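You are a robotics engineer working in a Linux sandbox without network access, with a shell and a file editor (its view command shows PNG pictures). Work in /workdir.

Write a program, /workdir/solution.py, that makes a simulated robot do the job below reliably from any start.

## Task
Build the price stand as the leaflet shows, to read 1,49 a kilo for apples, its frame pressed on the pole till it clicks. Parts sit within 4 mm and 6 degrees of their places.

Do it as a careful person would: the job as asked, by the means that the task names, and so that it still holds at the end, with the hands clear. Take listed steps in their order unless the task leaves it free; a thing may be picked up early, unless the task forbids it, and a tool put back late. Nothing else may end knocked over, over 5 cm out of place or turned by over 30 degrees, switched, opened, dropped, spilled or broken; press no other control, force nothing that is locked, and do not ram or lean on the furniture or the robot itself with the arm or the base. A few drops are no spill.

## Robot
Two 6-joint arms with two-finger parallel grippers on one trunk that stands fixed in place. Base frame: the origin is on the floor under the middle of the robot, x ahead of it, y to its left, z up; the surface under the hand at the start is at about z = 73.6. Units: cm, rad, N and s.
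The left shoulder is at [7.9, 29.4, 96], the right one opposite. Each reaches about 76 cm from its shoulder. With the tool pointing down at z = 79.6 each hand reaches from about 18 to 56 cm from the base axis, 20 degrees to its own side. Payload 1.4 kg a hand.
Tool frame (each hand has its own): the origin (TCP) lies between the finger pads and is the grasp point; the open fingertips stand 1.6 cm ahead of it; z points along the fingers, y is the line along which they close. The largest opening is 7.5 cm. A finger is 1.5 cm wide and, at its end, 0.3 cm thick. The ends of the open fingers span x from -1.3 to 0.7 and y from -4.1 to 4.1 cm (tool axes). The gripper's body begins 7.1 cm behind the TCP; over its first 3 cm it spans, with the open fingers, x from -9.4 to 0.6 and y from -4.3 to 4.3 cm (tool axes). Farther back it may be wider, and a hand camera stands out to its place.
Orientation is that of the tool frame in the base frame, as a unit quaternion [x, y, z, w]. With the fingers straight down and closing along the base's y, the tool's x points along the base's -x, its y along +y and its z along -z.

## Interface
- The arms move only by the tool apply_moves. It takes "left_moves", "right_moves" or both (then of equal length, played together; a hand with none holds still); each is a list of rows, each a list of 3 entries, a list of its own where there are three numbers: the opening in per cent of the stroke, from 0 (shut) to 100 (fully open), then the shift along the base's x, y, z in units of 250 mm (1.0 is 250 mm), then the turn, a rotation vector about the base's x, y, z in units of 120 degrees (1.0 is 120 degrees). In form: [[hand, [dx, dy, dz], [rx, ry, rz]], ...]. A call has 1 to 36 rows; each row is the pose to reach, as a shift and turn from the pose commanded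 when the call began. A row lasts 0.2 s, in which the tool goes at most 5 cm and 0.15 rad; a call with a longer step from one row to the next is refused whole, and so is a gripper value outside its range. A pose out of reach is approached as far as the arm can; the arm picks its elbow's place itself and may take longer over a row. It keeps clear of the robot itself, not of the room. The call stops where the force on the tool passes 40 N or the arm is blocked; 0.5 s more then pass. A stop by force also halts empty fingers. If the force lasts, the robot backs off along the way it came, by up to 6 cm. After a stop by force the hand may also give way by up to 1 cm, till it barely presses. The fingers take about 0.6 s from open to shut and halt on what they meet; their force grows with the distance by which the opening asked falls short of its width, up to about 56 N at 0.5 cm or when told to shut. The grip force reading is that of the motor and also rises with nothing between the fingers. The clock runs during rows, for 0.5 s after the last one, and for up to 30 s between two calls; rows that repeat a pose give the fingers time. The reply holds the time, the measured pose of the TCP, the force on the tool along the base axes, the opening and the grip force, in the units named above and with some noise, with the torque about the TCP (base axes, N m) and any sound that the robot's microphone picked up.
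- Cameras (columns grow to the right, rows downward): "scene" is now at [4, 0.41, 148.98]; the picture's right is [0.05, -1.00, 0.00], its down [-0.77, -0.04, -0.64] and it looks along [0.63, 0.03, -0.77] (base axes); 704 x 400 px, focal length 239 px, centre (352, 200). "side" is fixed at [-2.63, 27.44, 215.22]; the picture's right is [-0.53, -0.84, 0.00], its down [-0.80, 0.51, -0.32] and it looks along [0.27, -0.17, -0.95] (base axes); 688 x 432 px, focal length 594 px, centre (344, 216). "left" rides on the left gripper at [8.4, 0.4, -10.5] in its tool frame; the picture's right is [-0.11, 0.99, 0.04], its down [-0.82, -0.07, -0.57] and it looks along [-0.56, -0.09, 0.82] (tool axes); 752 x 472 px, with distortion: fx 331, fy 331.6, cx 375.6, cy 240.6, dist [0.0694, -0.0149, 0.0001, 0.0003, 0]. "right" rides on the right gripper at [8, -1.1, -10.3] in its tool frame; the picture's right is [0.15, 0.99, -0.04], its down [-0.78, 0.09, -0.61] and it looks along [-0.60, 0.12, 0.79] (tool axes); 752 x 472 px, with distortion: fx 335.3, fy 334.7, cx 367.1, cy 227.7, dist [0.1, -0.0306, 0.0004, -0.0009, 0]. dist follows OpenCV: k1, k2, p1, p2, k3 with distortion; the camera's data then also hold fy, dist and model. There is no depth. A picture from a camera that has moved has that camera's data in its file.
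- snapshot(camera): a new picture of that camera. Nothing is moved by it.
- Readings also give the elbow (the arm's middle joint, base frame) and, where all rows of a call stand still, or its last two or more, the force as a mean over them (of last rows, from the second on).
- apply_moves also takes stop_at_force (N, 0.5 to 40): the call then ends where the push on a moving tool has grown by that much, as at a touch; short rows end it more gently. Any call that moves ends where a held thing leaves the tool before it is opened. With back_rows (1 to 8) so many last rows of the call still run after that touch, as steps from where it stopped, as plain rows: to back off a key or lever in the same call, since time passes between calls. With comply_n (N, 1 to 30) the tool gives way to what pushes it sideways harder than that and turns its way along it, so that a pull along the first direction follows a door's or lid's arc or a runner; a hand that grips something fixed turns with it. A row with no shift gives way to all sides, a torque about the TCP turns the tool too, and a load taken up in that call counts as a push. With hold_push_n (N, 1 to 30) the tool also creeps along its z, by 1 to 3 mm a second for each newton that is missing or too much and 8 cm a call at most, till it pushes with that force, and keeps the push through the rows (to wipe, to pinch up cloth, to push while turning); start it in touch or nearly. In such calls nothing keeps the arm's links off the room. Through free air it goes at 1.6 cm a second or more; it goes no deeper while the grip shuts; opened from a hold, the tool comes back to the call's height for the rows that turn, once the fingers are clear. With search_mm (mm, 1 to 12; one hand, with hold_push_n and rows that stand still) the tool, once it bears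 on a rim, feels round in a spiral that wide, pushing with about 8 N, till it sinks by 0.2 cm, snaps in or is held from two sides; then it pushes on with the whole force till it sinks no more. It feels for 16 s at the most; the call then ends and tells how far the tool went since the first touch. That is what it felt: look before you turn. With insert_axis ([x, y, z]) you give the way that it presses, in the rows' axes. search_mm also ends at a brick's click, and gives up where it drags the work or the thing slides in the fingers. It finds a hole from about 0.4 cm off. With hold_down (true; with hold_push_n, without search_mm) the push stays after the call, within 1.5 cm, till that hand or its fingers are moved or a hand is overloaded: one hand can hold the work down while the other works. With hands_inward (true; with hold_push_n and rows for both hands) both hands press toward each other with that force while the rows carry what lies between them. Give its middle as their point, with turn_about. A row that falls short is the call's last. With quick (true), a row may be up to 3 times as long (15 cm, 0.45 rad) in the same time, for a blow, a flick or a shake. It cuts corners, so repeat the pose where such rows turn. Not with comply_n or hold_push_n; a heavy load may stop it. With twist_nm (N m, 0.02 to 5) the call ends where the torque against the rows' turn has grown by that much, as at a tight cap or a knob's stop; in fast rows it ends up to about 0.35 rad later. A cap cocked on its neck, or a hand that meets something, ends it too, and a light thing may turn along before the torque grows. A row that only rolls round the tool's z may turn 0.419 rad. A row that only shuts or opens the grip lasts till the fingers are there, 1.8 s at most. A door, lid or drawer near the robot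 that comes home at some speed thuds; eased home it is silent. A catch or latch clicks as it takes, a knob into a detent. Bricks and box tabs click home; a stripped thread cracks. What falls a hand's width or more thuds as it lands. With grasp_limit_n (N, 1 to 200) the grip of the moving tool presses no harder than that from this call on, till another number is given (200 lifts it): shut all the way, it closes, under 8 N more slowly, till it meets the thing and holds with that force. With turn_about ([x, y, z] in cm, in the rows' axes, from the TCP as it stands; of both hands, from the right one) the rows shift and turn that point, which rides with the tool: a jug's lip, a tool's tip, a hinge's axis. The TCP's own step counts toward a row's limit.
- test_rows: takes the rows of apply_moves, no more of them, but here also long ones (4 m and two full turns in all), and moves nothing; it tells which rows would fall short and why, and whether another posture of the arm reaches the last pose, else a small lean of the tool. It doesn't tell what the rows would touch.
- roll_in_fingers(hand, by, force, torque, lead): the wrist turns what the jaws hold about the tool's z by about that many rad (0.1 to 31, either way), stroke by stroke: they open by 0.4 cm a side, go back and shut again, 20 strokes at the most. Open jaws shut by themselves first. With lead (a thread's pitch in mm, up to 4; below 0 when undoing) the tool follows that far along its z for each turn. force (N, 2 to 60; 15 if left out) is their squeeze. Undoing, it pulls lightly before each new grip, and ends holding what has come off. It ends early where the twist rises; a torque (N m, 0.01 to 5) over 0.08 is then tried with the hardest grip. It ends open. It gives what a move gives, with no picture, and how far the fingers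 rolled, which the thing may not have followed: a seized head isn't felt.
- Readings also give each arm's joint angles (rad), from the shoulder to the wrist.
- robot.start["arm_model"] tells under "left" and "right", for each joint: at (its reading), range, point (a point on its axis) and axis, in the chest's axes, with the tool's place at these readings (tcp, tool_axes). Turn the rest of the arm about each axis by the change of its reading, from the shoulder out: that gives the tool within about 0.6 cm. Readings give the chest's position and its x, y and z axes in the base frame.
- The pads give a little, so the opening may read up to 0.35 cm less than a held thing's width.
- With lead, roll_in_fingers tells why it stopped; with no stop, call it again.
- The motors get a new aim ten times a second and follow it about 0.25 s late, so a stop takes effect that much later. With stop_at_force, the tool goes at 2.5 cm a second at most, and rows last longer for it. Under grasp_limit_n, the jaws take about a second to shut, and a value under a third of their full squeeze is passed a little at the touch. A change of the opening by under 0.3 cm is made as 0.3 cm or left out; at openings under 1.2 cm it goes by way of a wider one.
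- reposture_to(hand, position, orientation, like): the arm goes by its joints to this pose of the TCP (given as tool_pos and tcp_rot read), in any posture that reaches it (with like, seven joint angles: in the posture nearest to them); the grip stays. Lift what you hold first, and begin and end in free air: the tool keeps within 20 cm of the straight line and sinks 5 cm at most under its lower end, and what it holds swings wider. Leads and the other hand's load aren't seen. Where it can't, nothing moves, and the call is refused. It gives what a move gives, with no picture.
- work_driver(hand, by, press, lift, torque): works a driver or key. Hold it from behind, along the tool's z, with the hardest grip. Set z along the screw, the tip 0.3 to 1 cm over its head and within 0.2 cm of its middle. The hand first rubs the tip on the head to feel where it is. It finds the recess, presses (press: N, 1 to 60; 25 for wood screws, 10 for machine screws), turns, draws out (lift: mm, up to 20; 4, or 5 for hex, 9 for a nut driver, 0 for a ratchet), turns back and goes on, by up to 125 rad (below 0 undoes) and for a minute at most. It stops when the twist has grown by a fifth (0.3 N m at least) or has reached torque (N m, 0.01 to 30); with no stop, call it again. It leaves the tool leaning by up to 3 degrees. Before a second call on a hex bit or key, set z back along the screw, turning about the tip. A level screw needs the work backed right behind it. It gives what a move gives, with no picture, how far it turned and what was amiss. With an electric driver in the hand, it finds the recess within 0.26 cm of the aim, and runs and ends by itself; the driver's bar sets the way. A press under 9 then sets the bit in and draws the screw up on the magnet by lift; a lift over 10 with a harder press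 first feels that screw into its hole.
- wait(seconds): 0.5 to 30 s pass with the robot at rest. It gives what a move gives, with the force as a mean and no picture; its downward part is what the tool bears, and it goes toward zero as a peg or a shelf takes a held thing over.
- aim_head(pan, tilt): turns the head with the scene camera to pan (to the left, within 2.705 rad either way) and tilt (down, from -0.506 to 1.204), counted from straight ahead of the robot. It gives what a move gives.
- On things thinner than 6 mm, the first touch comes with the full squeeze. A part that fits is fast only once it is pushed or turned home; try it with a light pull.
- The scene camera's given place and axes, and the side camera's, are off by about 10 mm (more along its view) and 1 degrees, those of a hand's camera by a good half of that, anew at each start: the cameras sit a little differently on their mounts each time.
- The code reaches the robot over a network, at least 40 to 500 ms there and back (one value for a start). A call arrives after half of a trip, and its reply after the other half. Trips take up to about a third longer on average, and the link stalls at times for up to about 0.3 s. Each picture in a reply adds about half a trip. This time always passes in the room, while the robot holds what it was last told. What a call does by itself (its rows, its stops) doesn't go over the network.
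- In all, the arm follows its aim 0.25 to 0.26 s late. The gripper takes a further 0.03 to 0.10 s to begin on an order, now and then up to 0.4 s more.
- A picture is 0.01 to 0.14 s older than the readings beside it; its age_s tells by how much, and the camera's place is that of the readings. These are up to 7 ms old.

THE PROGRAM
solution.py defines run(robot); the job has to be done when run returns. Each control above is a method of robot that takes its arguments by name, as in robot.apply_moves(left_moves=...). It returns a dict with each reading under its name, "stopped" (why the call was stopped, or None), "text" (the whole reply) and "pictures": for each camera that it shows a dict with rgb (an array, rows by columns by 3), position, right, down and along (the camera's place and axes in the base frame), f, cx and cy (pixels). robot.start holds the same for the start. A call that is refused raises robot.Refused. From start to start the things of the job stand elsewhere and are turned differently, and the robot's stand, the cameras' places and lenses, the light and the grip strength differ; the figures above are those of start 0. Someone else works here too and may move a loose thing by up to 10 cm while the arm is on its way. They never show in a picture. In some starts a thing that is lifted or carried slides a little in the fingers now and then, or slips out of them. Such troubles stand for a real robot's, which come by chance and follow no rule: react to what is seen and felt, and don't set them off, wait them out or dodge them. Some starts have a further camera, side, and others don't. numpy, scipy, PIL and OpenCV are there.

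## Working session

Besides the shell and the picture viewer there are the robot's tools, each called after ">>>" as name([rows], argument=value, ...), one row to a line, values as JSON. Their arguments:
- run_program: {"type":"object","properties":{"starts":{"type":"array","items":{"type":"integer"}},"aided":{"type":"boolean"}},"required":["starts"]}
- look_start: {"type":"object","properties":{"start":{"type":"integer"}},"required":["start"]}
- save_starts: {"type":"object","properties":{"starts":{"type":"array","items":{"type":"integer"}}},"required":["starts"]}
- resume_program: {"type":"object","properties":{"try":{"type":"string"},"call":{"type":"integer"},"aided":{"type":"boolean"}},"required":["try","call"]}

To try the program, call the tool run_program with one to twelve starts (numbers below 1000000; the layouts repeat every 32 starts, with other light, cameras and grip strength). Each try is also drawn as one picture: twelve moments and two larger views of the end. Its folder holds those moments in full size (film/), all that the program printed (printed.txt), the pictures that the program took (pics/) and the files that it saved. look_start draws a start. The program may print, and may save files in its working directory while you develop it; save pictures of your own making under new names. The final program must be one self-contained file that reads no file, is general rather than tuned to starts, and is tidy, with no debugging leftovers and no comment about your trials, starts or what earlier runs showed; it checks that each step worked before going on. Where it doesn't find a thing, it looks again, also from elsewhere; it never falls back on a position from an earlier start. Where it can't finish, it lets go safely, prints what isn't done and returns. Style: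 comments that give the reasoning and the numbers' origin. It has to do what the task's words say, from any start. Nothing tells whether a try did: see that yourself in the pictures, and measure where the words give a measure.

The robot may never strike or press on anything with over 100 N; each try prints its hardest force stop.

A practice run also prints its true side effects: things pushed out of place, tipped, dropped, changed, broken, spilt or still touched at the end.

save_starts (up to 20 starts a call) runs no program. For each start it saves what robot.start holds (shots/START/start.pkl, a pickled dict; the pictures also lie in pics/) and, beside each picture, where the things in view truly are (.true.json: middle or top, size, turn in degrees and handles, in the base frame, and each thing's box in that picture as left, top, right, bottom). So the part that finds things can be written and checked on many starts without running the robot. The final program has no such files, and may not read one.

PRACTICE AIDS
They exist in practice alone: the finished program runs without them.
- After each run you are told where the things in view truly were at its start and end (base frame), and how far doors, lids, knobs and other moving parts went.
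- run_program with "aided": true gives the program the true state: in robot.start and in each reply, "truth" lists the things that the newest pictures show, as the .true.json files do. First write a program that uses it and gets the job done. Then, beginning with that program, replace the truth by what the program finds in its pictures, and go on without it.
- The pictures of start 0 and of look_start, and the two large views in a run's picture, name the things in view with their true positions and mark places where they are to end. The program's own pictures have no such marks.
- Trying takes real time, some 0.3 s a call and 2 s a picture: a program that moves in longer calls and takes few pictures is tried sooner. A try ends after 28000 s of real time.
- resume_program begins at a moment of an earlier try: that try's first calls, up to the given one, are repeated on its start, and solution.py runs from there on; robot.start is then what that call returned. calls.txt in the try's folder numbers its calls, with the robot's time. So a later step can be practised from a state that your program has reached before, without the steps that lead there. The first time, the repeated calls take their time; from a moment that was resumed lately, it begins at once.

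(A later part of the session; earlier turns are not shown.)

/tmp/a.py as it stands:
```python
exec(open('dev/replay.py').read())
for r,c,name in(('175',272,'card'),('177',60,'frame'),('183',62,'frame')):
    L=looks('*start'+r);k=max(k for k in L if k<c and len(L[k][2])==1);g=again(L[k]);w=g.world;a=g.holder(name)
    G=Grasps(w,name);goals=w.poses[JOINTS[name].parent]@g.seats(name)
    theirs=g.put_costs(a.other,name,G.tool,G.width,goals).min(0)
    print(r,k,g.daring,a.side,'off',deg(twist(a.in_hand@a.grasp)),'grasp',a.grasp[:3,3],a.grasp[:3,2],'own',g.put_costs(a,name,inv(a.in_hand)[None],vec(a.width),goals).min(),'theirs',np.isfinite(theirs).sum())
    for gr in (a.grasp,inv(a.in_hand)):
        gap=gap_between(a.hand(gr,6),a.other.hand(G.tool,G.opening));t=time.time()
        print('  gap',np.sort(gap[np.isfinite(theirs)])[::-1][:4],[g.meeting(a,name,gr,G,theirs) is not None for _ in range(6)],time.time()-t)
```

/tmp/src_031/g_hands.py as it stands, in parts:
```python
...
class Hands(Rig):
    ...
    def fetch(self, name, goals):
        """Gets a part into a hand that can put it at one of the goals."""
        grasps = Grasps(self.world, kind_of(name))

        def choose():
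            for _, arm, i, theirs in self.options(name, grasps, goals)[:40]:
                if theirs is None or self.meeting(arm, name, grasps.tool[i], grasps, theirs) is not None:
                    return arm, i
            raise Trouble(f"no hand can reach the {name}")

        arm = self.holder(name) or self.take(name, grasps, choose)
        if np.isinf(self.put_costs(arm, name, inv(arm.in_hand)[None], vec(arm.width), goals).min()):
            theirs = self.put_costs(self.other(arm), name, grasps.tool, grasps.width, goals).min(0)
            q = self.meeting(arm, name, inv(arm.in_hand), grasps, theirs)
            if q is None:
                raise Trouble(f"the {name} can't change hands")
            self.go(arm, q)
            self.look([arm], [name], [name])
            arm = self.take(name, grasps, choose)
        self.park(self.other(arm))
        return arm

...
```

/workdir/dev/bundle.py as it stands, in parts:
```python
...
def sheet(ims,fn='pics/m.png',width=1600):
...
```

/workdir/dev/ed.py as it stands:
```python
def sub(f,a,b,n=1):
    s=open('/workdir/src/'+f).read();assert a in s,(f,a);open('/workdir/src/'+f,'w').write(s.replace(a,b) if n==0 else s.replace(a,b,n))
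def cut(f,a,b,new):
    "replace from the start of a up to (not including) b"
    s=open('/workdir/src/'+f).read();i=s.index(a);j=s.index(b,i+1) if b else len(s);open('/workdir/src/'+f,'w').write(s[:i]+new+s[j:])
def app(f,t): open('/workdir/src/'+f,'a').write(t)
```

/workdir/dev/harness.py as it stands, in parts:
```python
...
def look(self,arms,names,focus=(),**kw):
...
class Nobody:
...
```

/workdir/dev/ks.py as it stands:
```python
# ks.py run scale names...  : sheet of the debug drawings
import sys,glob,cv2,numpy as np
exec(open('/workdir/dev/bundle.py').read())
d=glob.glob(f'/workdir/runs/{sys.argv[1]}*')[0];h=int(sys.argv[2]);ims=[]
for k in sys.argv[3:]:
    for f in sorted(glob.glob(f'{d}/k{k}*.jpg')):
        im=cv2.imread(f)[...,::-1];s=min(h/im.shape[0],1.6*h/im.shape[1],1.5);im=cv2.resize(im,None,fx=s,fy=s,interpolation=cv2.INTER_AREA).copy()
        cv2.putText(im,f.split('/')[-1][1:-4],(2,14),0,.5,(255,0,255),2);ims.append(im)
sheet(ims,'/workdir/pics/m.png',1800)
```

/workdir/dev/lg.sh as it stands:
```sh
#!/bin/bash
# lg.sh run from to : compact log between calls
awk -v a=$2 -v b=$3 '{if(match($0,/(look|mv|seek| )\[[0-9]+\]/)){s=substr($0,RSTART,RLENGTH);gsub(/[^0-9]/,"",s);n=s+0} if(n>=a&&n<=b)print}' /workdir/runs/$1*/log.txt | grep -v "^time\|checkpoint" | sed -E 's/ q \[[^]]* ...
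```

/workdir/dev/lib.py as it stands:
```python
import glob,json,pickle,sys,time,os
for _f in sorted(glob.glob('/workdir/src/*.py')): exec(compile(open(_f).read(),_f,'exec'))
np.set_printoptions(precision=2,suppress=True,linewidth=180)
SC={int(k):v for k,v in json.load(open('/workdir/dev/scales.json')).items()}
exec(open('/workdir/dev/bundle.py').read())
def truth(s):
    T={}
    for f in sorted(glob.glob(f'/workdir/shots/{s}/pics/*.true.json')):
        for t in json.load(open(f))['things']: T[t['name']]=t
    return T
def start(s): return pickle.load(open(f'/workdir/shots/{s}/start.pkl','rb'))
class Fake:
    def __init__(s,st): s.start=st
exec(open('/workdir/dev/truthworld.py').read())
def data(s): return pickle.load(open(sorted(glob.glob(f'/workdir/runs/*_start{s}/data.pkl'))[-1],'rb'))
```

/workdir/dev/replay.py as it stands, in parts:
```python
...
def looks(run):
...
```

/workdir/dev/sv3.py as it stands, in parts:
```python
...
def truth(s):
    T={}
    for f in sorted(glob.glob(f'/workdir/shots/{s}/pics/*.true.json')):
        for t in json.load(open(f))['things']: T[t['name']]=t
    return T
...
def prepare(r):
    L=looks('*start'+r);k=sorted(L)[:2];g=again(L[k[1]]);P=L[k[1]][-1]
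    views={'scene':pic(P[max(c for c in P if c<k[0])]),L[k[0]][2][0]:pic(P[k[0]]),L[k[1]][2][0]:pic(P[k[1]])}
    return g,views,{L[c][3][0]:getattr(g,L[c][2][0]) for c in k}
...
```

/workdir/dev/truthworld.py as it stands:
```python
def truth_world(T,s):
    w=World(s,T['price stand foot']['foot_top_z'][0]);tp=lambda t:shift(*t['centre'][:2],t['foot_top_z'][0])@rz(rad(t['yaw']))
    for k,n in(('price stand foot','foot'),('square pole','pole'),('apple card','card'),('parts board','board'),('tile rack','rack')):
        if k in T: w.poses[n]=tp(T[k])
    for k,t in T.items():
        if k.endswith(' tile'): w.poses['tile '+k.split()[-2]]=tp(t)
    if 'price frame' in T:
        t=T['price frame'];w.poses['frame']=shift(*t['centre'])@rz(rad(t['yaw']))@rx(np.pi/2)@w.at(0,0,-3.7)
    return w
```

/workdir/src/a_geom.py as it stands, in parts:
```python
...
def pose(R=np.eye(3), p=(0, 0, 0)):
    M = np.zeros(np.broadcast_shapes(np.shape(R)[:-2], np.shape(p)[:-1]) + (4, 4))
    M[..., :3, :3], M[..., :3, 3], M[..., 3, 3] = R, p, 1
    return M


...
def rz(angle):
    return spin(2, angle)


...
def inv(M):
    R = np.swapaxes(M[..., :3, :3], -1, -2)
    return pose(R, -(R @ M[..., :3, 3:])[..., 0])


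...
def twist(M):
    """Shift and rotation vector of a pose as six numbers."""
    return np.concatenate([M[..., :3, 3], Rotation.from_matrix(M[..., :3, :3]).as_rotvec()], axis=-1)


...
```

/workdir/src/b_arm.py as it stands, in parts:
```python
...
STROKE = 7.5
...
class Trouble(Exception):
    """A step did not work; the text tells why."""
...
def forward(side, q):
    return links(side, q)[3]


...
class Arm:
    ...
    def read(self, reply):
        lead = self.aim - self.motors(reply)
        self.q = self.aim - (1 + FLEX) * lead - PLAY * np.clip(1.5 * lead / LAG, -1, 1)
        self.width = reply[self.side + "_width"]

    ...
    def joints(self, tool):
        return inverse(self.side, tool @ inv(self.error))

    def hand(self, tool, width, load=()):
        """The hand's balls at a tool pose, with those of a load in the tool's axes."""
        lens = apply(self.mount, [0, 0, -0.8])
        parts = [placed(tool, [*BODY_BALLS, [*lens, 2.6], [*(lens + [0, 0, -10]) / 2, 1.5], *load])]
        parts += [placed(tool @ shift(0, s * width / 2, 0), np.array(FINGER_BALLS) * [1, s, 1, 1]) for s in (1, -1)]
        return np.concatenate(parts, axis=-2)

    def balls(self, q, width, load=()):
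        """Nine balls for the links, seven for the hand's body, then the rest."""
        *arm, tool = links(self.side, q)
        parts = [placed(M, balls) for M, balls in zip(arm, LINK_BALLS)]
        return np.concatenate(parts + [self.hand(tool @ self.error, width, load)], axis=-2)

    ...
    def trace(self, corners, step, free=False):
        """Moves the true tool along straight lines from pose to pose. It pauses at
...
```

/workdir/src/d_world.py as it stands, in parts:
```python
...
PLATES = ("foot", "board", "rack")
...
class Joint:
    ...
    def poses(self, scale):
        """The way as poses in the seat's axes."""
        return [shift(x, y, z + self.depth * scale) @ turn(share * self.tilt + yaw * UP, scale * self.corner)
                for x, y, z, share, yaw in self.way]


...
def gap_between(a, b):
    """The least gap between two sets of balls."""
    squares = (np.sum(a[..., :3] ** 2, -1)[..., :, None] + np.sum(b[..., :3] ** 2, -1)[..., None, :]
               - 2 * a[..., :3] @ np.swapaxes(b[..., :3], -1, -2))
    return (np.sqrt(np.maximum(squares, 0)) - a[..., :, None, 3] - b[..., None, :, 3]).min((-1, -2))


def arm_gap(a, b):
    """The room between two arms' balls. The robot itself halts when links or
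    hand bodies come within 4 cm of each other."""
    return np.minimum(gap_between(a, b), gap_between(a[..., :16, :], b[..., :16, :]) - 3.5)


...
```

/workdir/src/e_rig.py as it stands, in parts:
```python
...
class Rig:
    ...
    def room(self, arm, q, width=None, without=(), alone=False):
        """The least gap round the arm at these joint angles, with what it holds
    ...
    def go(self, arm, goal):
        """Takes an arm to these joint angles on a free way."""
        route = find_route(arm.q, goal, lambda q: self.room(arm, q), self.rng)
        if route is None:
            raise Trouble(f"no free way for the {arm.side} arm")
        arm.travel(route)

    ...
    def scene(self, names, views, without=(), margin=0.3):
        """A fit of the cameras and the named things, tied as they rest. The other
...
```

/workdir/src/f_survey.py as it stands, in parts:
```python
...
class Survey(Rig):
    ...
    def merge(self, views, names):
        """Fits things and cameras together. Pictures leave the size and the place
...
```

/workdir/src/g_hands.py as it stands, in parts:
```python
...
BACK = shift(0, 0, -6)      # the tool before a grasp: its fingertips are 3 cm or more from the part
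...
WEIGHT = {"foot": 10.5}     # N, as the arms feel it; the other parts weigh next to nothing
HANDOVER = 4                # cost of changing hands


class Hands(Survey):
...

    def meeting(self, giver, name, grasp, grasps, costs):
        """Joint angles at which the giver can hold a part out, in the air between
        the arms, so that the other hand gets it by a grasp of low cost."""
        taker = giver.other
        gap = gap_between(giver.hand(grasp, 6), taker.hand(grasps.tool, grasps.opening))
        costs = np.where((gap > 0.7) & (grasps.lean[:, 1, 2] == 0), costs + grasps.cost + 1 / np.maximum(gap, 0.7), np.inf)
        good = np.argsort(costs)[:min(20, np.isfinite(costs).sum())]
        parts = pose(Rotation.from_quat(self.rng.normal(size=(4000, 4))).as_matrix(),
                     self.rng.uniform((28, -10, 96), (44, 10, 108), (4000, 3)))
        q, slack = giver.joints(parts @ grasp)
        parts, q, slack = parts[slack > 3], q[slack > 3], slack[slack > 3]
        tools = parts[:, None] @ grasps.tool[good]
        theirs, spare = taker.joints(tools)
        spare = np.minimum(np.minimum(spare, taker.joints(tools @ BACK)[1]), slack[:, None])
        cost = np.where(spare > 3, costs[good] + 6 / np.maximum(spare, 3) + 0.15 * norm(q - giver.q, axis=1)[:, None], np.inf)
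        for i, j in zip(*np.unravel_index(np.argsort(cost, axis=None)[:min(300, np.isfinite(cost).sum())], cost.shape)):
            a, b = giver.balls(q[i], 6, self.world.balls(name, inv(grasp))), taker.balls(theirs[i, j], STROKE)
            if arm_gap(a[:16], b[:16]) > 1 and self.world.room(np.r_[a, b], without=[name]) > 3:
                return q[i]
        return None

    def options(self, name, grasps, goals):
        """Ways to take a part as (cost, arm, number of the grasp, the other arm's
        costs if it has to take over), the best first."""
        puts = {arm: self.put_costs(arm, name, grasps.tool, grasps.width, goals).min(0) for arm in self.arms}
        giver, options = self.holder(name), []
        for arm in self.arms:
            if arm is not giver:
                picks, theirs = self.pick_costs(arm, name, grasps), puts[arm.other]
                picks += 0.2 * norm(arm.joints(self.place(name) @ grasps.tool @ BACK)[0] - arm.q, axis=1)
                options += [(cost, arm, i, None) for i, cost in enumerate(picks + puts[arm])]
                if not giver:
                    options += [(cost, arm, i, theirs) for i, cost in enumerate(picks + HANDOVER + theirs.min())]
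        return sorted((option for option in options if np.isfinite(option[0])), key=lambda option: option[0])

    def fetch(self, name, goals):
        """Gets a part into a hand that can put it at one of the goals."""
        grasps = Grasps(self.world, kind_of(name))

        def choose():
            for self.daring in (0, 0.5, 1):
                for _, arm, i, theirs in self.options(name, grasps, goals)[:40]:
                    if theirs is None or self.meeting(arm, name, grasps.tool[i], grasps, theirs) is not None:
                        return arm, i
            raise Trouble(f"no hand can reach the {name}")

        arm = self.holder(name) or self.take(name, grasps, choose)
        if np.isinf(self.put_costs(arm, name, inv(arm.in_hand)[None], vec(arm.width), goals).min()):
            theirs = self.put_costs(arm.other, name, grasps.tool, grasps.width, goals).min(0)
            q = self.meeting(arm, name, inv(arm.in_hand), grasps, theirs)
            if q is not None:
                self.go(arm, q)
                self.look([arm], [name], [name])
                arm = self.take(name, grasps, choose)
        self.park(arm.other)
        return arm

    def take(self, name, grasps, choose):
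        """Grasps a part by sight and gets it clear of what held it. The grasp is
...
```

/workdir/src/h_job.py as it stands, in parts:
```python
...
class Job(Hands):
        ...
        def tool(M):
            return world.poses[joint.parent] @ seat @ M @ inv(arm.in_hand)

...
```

```bash
cd /workdir && cat > /tmp/e.py <<'E'
exec(open('/workdir/dev/ed.py').read())
cut('g_hands.py','    def meeting(','    def options(','''    def meeting(self, giver, name, grasp, grasps, costs):
        """Joint angles at which the giver can hold a part out, in the air between
        the arms, so that the other hand gets it by a grasp of low cost. Poses are
        drawn at random, and then ever more closely round the best ones."""
        taker, load = giver.other, self.world.balls(name, inv(grasp))
        a, b = giver.hand(grasp, 6), taker.hand(grasps.tool, grasps.opening)
        gap = np.minimum(gap_between(a, b), gap_between(a[:7], b[:, :7]) - 3.5)
        costs = np.where((gap > 0.5) & (grasps.lean[:, :3, :3].trace(0, 1, 2) == 3), costs + grasps.cost, np.inf)
        if np.isinf(costs.min()):
            return None
        j = self.rng.choice(np.flatnonzero(costs < costs.min() + 5), 3000)
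        turns, spots = Rotation.from_quat(self.rng.normal(size=(3000, 4))), self.rng.uniform(*MEETING, (3000, 3))
        for spread in (0.3, 0.2, 0.1, 0):
            parts = pose(turns.as_matrix(), spots)
            (q, slack), (theirs, spare) = giver.joints(parts @ grasp), taker.joints(parts @ grasps.tool[j])
            a, b = giver.balls(q, 6, load[::4]), taker.balls(theirs, STROKE)[:, :16]
            ease = np.min([slack - 2, spare - 2, taker.joints(parts @ grasps.tool[j] @ BACK)[1] - 2, 3 * gap[j],
                           3 * arm_gap(a[:, :16], b) - 1], axis=0)
            best = np.argsort(-ease)[:200]
            ease = np.minimum(ease[best], 3 * self.world.room(np.hstack([a[best], b[best]]), without=[name]) - 8)
            best = best[np.argsort(costs[j[best]] + 8 / np.maximum(ease, 0.1) - 99 * np.minimum(ease, 0))[:30]]
            j, noise = np.repeat(j[best], 20), self.rng.normal(0, spread, (2, 600, 3))
            turns = Rotation.from_rotvec(noise[0]) * turns[np.repeat(best, 20)]
            spots = np.clip(spots[np.repeat(best, 20)] + 15 * noise[1], *MEETING)
        return q[best[0]] if ease.max() > 0 else None

''')
sub('g_hands.py','''HANDOVER = 4                # cost of changing hands
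''','''HANDOVER = 4                # cost of changing hands
MEETING = (26, -14, 94), (48, 14, 110)      # corners of the space in which that is done
''')
sub('g_hands.py','''            if q is not None:
                self.go(arm, q)
                self.look([arm], [name], [name])
                arm = self.take(name, grasps, choose)
''','''            if q is None:
                raise Trouble(f"the {name} can't change hands")
            self.go(arm, q)
            self.look([arm], [name], [name])
            arm = self.take(name, grasps, choose)
''')
E
python3 /tmp/e.py; python3 /tmp/a.py; dev/lg.sh 040_start182 288 305 250 | grep -v cand | sed 's/ F \[.*//'
```

```text
175 264 0 left off [ 0.24 -0.04 -0.34 -0.65 -0.92 -0.01] grasp [ 7.53  0.   11.04] [-0.5  -0.   -0.87] own inf theirs 7
  gap [4.61 4.44 4.44 4.44] [True, True, True, True, True, True] 0.7485203742980957
  gap [4.05 4.04 4.04 4.01] [True, True, True, True, True, True] 0.7598423957824707
177 58 0 left off [ 0.    0.   -0.05 -0.16  0.13 -0.36] grasp [5.55 1.01 4.74] [-0.34 -0.94  0.  ] own inf theirs 1
  gap [3.22] [True, True, True, True, True, True] 0.7344682216644287
  gap [3.17] [True, True, True, True, True, True] 0.7069449424743652
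183 59 0 left off [-0.05 -0.01  0.   -0.04 -0.86  0.32] grasp [-5.38  0.98  4.59] [ 0. -1.  0.] own inf theirs 2
  gap [2.08 1.2 ] [True, True, True, True, True, True] 0.7054109573364258
  gap [2.03 1.16] [True, True, True, True, True, True] 0.7326138019561768
 look[288] l+r S[0.6, 0.5] foot:0.79/0.0 pole:0.63/0.0 frame:0.62/0.0 one:0.46/0.0 four:0.53/0.0 nine:0.51/0.0 kilo:0.56/0.0 card:0.84/0.6 dl[0.0 0.1 -0.0 -1.4 0.7 -0.3] dr[0.2 0.2 -0.6 -0.0 0.1 -0.3] d_card[-0.2 0.3 0.0 1.2 0.5 1.2] d_frame[-0.0 0.3
off [-0.2 0.9 10.0 3.7 5.4 3.6]
 mv[289] l trace 2.3 miss [0.0 0.1 -0.3]
 look[291] l+r S[0.6] foot:0.80/0.0 pole:0.60/0.0 frame:0.64/0.7 one:0.43/0.0 four:0.57/0.0 nine:0.54/0.0 kilo:0.60/0.0 card:0.81/0.6 dl[0.0 0.1 0.1 -0.2 -0.3 -0.0] dr[0.0 0.0 -0. 0.0 0.0 -0.0] d_card[0.0 0.2 -0.1 0.2 -0.2 0.1] d_frame[0.0 -0.0 0.0 -
off [-0.9 0.4 7.3 0.3 5.5 0.3]
 mv[292] l settle 0.6 miss [0.1 0.0 0.1]
 mv[293] l settle 0.2 miss [-0.0 -0.0 -0.0]
 mv[294] l settle 0.0 miss [-0.0 -0.0 -0.0]
 mv[297] l trace 4.4 miss [-0.0 0.3 0.9]
 look[299] l+r S[0.58, 0.5] foot:0.81/0.0 pole:0.63/0.0 frame:0.63/0.6 one:0.63/0.0 four:0.60/0.0 nine:0.63/0.0 kilo:0.70/0.0 card:0.73/0.5 dl[0.0 0.0 0.1 0.5 -0.3 -0.3] dr[0.0 0. -0. 0.0 -0.1 -0.0] d_card[-0.2 -0.0 -0.1 -0.5 0.0 -0.1] d_frame[-0.1 0
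off [-0.2 0.0 3.7 -0.5 -0.0 -0.6]
try 2 [-0.2 0.0 -1.4]
 mv[300] l trace 4.1 miss [0.3 -0.8 3.8]
 mv[301] l grip 0.0 miss [0.0 0.0 -0.0]
 mv[302] l grip 0.0 miss [-0.0 -0.0 -0.]
 mv[303] l trace 5.0 miss [-0.1 -0.1 0.1]
 look[305] l+r S[0.22, 0.2] foot:0.00/0.4 pole:0.00/0.4 frame:0.78/0.6 card:0.24/0.2 one:0.00/0.4 four:0.00/0.5 nine:0.82/0.3 kilo:0.92/0.4 dl[0. 0. 0. 0. 0. 0.] dr[0. 0. 0. 0. 0. 0.] d_card[0. 0. 0. 0. 0. 0.]
Trouble with the card: the card can't be seen where expected
===== card
```

```bash
cd /workdir && python3 dev/ks.py 040_start182 560 299 305r; python3 - <<'E'
exec(open('dev/replay.py').read())
SC={int(k):v for k,v in json.load(open('/workdir/dev/scales.json')).items()}
for d in sorted(glob.glob('runs/040*')):
    g=load(Job,Nobody(),d+'/state_before_foot.pkl');s=int(d[-3:]);print(s,'%.3f %.3f'%(g.world.scale,SC[s%32]),end=' | ')
E
```

```text
171 0.970 0.968 | 172 1.014 1.021 | 175 1.004 0.971 | 176 1.110 1.083 | 177 1.009 1.007 | 178 1.051 1.038 | 179 0.945 0.924 | 180 1.069 1.061 | 181 1.051 1.016 | 182 1.103 1.077 | 183 0.977 0.971 | 184 0.996 0.994 | 
```

View /workdir/pics/m.png

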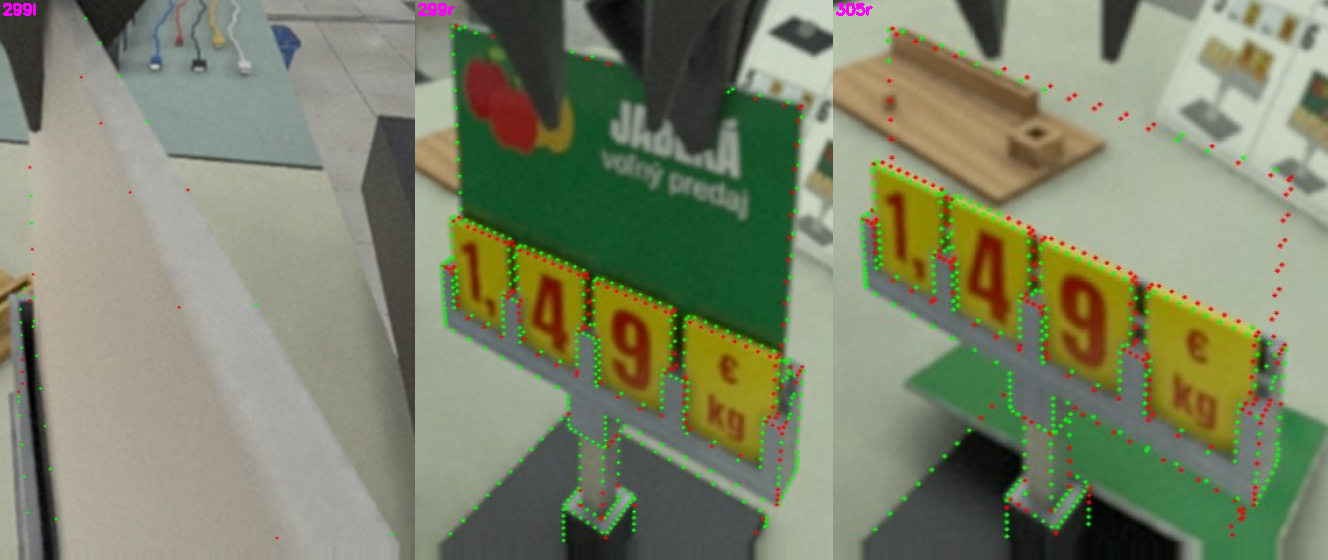

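```bash
cd /workdir && cat > /tmp/a.py <<'E'
__name__='x';exec(open('dev/sv3.py').read());out=[]
for r in sys.argv[2:]:
    g,views,eyes=prepare(r);g.merge(views,PLATES);w=g.world;T=truth(int(r)%32);tw=truth_world(T,SC[int(r)%32])
    # similarity from my world to the truth
    A=np.array([w.poses[n][:3,3] for n in PLATES]);B=np.array([tw.poses[n][:3,3] for n in PLATES]);a=A-A.mean(0);b=B-B.mean(0)
    z=np.sum((b[:,0]+1j*b[:,1])*np.conj(a[:,0]+1j*a[:,1]))/np.sum(a[:,:2]**2);k=abs(z);R=rz(np.angle(z))[:3,:3]
    f=g.scene([],views);read={"scene": g.head, **{arm.side: forward(arm.side, arm.q) @ arm.mount for arm in g.arms}}
    true={v:pose(R@f.poses[v][:3,:3],k*R@(f.poses[v][:3,3]-A.mean(0))+B.mean(0)) for v in views}
    out.append((r,1/k,tw.table,read,true,{a.side:(a.q,a.mount,a.given_mount) for a in g.arms},B))
pickle.dump(out,open(sys.argv[1],'wb'))
E
(python3 /tmp/a.py /tmp/b1.pkl 128 129 130 131 132 133 134 135 136 137 138 139 141 & python3 /tmp/a.py /tmp/b2.pkl 142 171 172 175 176 177 178 179 180 181 182 183 184; wait); python3 - <<'E'
exec(open('dev/lib.py').read())
D=pickle.load(open('/tmp/b1.pkl','rb'))+pickle.load(open('/tmp/b2.pkl','rb'))
print(np.array([100*(d[1]-1) for d in D]).round(1));print(np.array([d[2] for d in D]))
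for v in('scene','left','right'):
    E=np.array([np.r_[(d[4][v]-d[3][v])[:3,3],(inv(d[3][v])@d[4][v])[:3,3],np.degrees(twist(d[4][v]@inv(d[3][v]))[3:])] for d in D]);print(v,E.mean(0),E.std(0))
E
```

```text
[ 0.3  0.7 -0.1  1.2 -0.1  0.4 -0.1 -0.2  1.4  1.2  1.4  0.3  0.5  0.2  0.5 -0.8  1.4  0.7  0.2  1.1  2.   0.8  1.2  2.   0.2 -0. ]
[73.6 74.  73.2 74.2 74.6 73.3 73.1 73.3 74.7 74.  74.6 74.1 74.3 73.8 74.1 73.5 74.4 73.8 74.2 73.6 74.2 74.3 74.4 74.5 73.9 73.2]
scene [ 0.04 -0.21 -0.3   0.21  0.16  0.25 -0.06 -0.07  0.09] [0.52 0.64 0.75 0.63 0.53 0.75 0.57 0.57 0.67]
left [-0.4  -0.09  0.06  0.   -0.17 -0.4  -0.3  -0.48  0.63] [0.36 0.42 0.25 0.46 0.21 0.32 1.54 2.16 1.82]
right [-0.44  0.03  0.12 -0.08 -0.09 -0.42 -0.29 -0.56  0.32] [0.4  0.36 0.29 0.44 0.29 0.34 1.23 2.34 2.06]
```

```bash
cd /workdir && grep -n "figure card\|cand card\|seek.* card" runs/040_start180/log.txt | cut -c1-120; dev/lg.sh 040_start180 255 300 330 | grep "look" | sed -E 's/ dl.*d_card/ d_card/; s/d_frame.*//' | head -12; echo; dev/lg.sh 040_start171 66 93 200 | grep -v "cand [fr][oa]\|cand board" | sed 's/ F \[.*//'
```

```text
87:    cand card [59.48 38.51 74.86] yaw -123 up 1.00 col 0.66 edge 0.70
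88:    cand card [59.47 38.53 73.97] yaw -122 up 1.00 col 0.62 edge 0.54
89:    cand card [59.5  38.44 74.99] yaw -123 up 1.00 col 0.65 edge 0.64
90:    cand card [62.59 41.54 74.11] yaw -158 up 0.02 col 0.40 edge 0.12
91:    cand card [67.84 29.09 74.27] yaw -156 up -0.04 col 0.40 edge 0.12
92:    cand card [60.09 39.92 74.24] yaw -142 up 0.01 col 0.39 edge 0.07
93:    cand card [59.36 38.6  74.83] yaw -123 up 1.00 col 0.67 edge 0.73
94: seek[10] card left True 3.0s board
150: figure card scene back
 look[256] r+l S[0.7] foot:0.82/0.9 pole:0.56/0.0 frame:0.75/0.8 one:0.89/0.0 four:0.78/0.2 nine:0.76/0.8 kilo:0.75/0.9 dr[0.1 -0.0 0.0 -0.3 0.1 -0.0] dl[0.3 0.0 -0.0 -0.2 0.4 -0.0] d_tile kilo[0.2 0.0 -0.0 -0.4 0.2 0.1] 
 look[259] r+l S[0.7] foot:0.82/0.9 pole:0.56/0.0 frame:0.76/0.8 one:0.89/0.0 four:0.81/0.0 nine:0.80/0.4 kilo:0.64/0.8 dr[-0.0 -0.0 0.0 0.1 0.0 -0.0] dl[0.0 -0. 0.0 0.0 -0.0 0.0] d_tile kilo[-0.0 0.0 -0.0 -0. 0.1 -0.1] 
 look[265] r+l S[0.7] foot:0.81/0.9 pole:0.67/0.0 frame:0.75/0.7 one:0.90/0.0 four:0.81/0.0 nine:0.90/0.0 kilo:0.70/0.8 dr[0.0 0.0 -0.0 -0.0 -0.3 0.3] dl[-0. 0. -0. -0. -0.0 -0.0] d_tile kilo[-0.1 -0.0 0.0 -0.2 1.2 0.1] 
 look[271] r+l S[0.7] foot:0.97/0.8 pole:0.00/0.5 frame:0.72/0.7 one:0.90/0.7 four:0.89/0.7 nine:0.71/0.8 kilo:0.82/0.7 dr[-0.1 0.0 -0.0 -0.0 -0.1 -0.0] dl[-0.0 -0.0 0.0 0.0 -0.0 0.0] d_tile kilo[0.3 0.0 -0.1 -0.5 1.9 -0.0]
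 look[275] l S[0.7] board:0.6 card:0.7 d_card[0.0 0.1 -0. -0.6 -0.5 -0.4]
 look[277] l S[0.6] board:0.6 card:0.7 d_card[-0.1 0.2 -0.0 0.5 0.5 0.1]
 look[280] l S[0.6] board:0.6 card:0.8 d_card[-0.1 0.1 -0.0 0.4 -0.0 -0.0]
 look[287] l S[0.8] card:0.8 board:0.9 d_card[0.1 0.1 0.0 0.4 -0.3 -0.1]
 look[291] l+r S[0.7] foot:0.88/0.0 pole:0.65/0.0 frame:0.70/0.8 one:0.56/0.0 four:0.59/0.0 nine:0.61/0.0 kilo:0.73/0.0 card:0.68/0.9 d_card[-0.3 -0.0 0.0 -0.2 0.7 -0.0] 
 look[294] l+r S[0.7] foot:0.87/0.0 pole:0.59/0.0 frame:0.69/0.8 one:0.62/0.0 four:0.58/0.0 nine:0.49/0.0 kilo:0.59/0.0 card:0.75/0.9 d_card[0.1 0.0 -0. 0.0 -0.4 0.2] 

 mv[67] l travel 47.6 miss [0.0 0.1 -0.0]
 look[68] l S[0.8] frame:0.8 dl[-0.1 0.0 0.2 0.1 -0.1 0.0] d_frame[-0.0 0.0 -0.1 -0.2 0.2 0.2]
 mv[69] l trace 2.4 miss [-0.0 0.2 0.2]
 look[70] l S[0.7] frame:0.7 dl[-0. 0.0 0. -0.0 0.0 0.] d_frame[-0.0 -0. -0.0 -0.1 0.0 -0.0]
 mv[71] l settle 0.3 miss [-0.0 -0.0 -0.1]
 mv[72] l trace 3.5 miss [-0.0 0.1 0.1]
 look[73] l S[0.6] frame:0.6 dl[0.0 0.0 -0.0 0. 0.0 0.0] d_frame[-0.1 0.0 0.1 -0.3 0.1 -0.0]
 mv[74] l settle 0.3 miss [-0.3 0.2 -0.2]
 mv[75] l settle 0.5 miss [0.7 -0.1 0.9]
 mv[76] l settle 1.2 miss [0.9 0. 1.0]
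 mv[77] l settle 1.4 miss [-0.3 -0.0 -0.2]
 mv[78] l settle 0.4 miss [-0.1 0.0 -0.2]
 mv[79] l grip 0.0 miss [-0.0 0.1 -0.0]
 mv[80] l trace 3.0 miss [-1.1 -0.1 -1.3]
 look[81] l S[0.61, 0.6] frame:0.6 dl[-0. 0. 0. -0. -0. -0.] d_frame[-0.0 0.0 0.8 0.1 -0.8 0.5]
 [82] apply_moves: NOTE ['heard: thud', 'stopped in row 8 (left hand): the held thing left the tool; the commanded pose is now the measured one']
Trouble with the frame: the left arm was stopped (stopped in row 8 (left hand): the held thing left the tool; the commanded pose is now the measured one)
===== frame
 mv[85] l grip 0.0 miss [0. 0. 0.]
 mv[86] l travel 52.5 miss [-0.4 -0.2 -0.1]
 seek[88] foot scene True 0.6s table
 seek[88] board scene True 0.7s table
 seek[88] rack scene True 1.2s table
 cand frame [67.4 29.9 75.2] yaw 100 up 0.0 col 0.6 edge 0.73
 cand frame [76.6 31.6 75.2] yaw -78 up 0.0 col 0.6 edge 0.58
 cand frame [53.3 34.5 75.0] yaw 87 up -0.0 col 0.5 edge 0.16
 cand frame [67.4 29.8 75.4] yaw -80 up 0.1 col 0.7 edge 0.44
 cand frame [76.2 31.5 75.1] yaw 101 up 0.0 col 0.6 edge 0.38
 cand frame [54.3 34.3 75.2] yaw -93 up -0.0 col 0.4 edge 0.28
 cand frame [70.1 30.0 73.9] yaw 99 up 1.0 col 0.6 edge 0.55
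 seek[88] frame scene True 0.5s table
 mv[89] l travel 49.0 miss [-0.0 0.0 -0.1]
 look[90] l S[0.0, 0.0] foot:0.0 board:0.6 rack:0.0 dl[0. 0. 0. 0. 0. 0.]
 cand frame [67.0 29.9 74.7] yaw 101 up 0.0 col 0.8 edge 0.71
 cand frame [75.9 31.6 74.4] yaw -79 up 0.0 col 0.6 edge 0.43
 cand frame [76.6 26.5 74.8] yaw -82 up 0.0 col 0.5 edge 0.24
 cand frame [67.7 30.0 75.4] yaw -81 up -0.0 col 0.7 edge 0.21
 cand frame [76.0 31.5 74.9] yaw 101 up -0.0 col 0.6 edge 0.20
 cand frame [76.6 27.1 75.2] yaw 99 up -0.0 col 0.5 edge 0.15
 cand frame [67.0 29.9 74.7] yaw 101 up 0.0 col 0.8 edge 0.71
 seek[90] frame left True 0.6s table
 mv[91] l travel 5.5 miss [0.1 -0.5 0.6]
 look[92] l S[0.0, 0.0] frame:0.0 dl[0. 0. 0. 0. 0. 0.] d_frame[0. 0. 0. 0. 0. 0.]
Trouble with the frame: the frame can't be seen where expected
===== frame
 mv[93] l trace 5.0 miss [-0.3 0.1 -0.4]
```

```bash
cd /workdir && python3 - <<'E'
exec(open('dev/replay.py').read())
ims=[]
for r,cs in(('171',(73,81)),('181',(90,)),('179',(10,))):
    P=looks('*start'+r)[cs[0]][-1]
    for c in cs: ims.append(cv2.resize(cv2.imread(P[c-(r=='181')])[...,::-1],None,fx=.6,fy=.6,interpolation=cv2.INTER_AREA))
sheet(ims,width=1810)
E
dev/lg.sh 040_start179 6 30 110 | grep "seek\|figure\|look\|Trouble" | tr '\n' ';' | cut -c1-2200; echo; dev/lg.sh 040_start181 76 116 170 | grep -v "cand \|seek" | sed 's/ F \[.*//; s/ d[lr]\[[^]]*\]//g'
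```

```text
 seek[6] foot scene True 0.4s table; seek[6] board scene True 1.6s table; seek[6] rack scene True 1.0s table; seek[6] foot scene True 0.7s table; seek[6] board scene True 1.2s table; seek[6] rack scene True 2.0s table; seek[6] leaflet scene True 1.1s table; seek[6] frame scene True 1.0s table; look[8] l S[0.6] board:0.6 dl[-1.8 0.1 0.2 1.6 -0.4 -2.9] d_board[0.0 -0.2 0. 0.0 0.0 -0.1]; look[10] r S[0.7] rack:0.7 dr[0.1 1.6 -0.4 -0.3 -1.4 1.6] d_rack[0.1 0. -0. 0.0 0. 0.7]; seek[10] leaflet scene True 4.3s table; seek[10] frame scene True 2.0s table; seek[10] card left True 2.2s board; seek[10] pole left True 3.3s board; seek[10] tile 1 right True 3.1s rack; seek[10] tile 2 right True 3.1s rack; seek[10] tile 3 right True 3.2s rack; seek[10] tile 4 right True 2.8s table; seek[10] tile 5 right True 2.7s table; seek[10] tile 6 right True 1.8s rack; figure card scene apples; figure tile 1 right None; figure tile 2 right None; figure tile 3 right one; figure tile 4 right None; figure tile 5 right nine; figure tile 6 right four; look[13] r S[0.6] foot:0.9 board:0.7 rack:0.6 dr[0.1 -0.8 0.1 0.5 -0.1 1.2]; seek[13] tile 2 right True 1.2s rack; figure tile 1 right None; figure tile 2 right None; figure tile 4 right None; look[15] r S[0.61, 0.6] foot:0.0 board:0.0 rack:0.6 dr[0.2 0.6 0.0 -0.5 -0.1 0.3]; seek[15] tile 1 right True 2.0s rack; figure tile 1 right None; figure tile 2 right None; figure tile 4 right None; look[17] r S[0.56, 0.5] foot:0.0 board:0.0 rack:0.5 dr[0.0 0.4 -0.1 0.9 0.2 0.2]; seek[17] tile 4 right True 2.2s rack; figure tile 1 right back; figure tile 2 right back; figure tile 4 right back; look[19] r S[0.7] foot:0.8 board:0.0 rack:0.6 dr[0.3 -0.2 -0.2 0.1 -0.2 0.3]; seek[19] tile 2 right True 1.5s rack; figure tile 1 right nine; figure tile 2 right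 seven; figure tile 4 right kilo;Trouble with the survey: the tile nine can't be told from the others; seek[24] foot scene True 1.4s table; seek[24] board scene True 2.3s table; seek[24] rack scene True 1.3s table; seek[24] foot scene True 0.6s table; seek[24] board scene True 2.1s table; seek[24] rack scene True 2.6s table; seek[24] leaflet scene True 2.2s table; seek[24] frame scene True 1.3s table; look[2

 look[76] l S[0.7] frame:0.7 d_frame[0.0 0.0 -0.0 0.3 0.0 0.1]
 mv[77] l trace 3.4 miss [0.1 -0.1 0.0]
 look[78] l S[0.7] frame:0.7 d_frame[-0.0 0.0 -0.0 0.2 0.0 -0.1]
 mv[79] l settle 0.3 miss [-0.0 -0.0 0.0]
 mv[80] l grip 0.0 miss [-0.1 -0.0 -0.0]
 mv[81] l trace 3.0 miss [-0.4 0.1 -0.4]
 look[82] l S[0.8] frame:0.8 d_frame[-0.0 -0. 0.0 -0.3 -0.2 -0.1]
 mv[83] l travel 37.2 miss [-0.4 0.3 -0.2]
 look[84] l S[0.8] frame:0.8 d_frame[0.0 -0.0 0.0 -0.0 -0.0 0.1]
 mv[85] r travel 55.0 miss [-0.0 0.0 -0.]
 look[87] r+l S[0.6, 0.6] frame:0.60/0.8 d_frame[0.0 0.5 0.1 -0.2 0.0 -0.0]
 mv[88] r trace 3.3 miss [-0.2 -1.4 -1.8]
 look[90] r+l S[0.37, 0.2] frame:0.37/0.8 d_frame[0. 0. 0. 0. 0. 0.]
Trouble with the frame: the frame can't be seen where expected
===== frame
 mv[91] l grip 0.0 miss [-0.2 0.8 -0.7]
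 mv[92] r trace 5.0 miss [-0. 0.0 0.3]
 mv[93] r travel 54.3 miss [0.1 0.0 -0.0]
 mv[94] l travel 42.7 miss [-0.0 -0.2 -0.3]
 [97] apply_moves: NOTE ['heard: thud', 'stopped in row 21 (left hand): the held thing left the tool; the commanded pose is now the measured one']
Trouble with the frame: the left arm was stopped (stopped in row 21 (left hand): the held thing left the tool; the commanded pose is now the measured one)
===== frame
 mv[100] l grip 0.0 miss [0. 0. 0.]
 mv[101] l travel 42.9 miss [0.1 0.2 0.0]
 mv[104] r travel 46.6 miss [0.2 0.1 -0.1]
 look[105] r S[0.6] foot:0.6 board:0.6 rack:0.5
 mv[106] r travel 8.8 miss [-0.0 -0.0 -0.0]
 look[107] r S[0.7] frame:0.7 d_frame[-0.1 -0.1 0.0 -0.5 0.1 -0.1]
 mv[108] r trace 2.9 miss [0.2 0.0 0.0]
 look[109] r S[0.7] frame:0.7 d_frame[-0.0 -0.0 -0.1 0.1 -0.1 0.1]
 mv[110] r trace 3.3 miss [-0.1 -0.1 -0.1]
 look[111] r S[0.7] frame:0.7 d_frame[-0. -0.0 -0.0 0.1 -0.3 -0.0]
 mv[112] r settle 0.3 miss [-0.0 0.0 -0.0]
 mv[113] r grip 0.0 miss [0.0 0.0 0.0]
 mv[114] r trace 3.0 miss [-0.3 -0.1 -0.3]
 look[115] r S[0.7] frame:0.7 d_frame[-0.0 -0.0 0.2 0.2 0.2 0.0]
 [116] apply_moves: NOTE ['stopped in row 7 (right hand): the held thing left the tool; the commanded pose is now the measured one']
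Trouble with the frame: the right arm was stopped (stopped in row 7 (right hand): the held thing left the tool; the commanded pose is now the measured one)
===== frame
```

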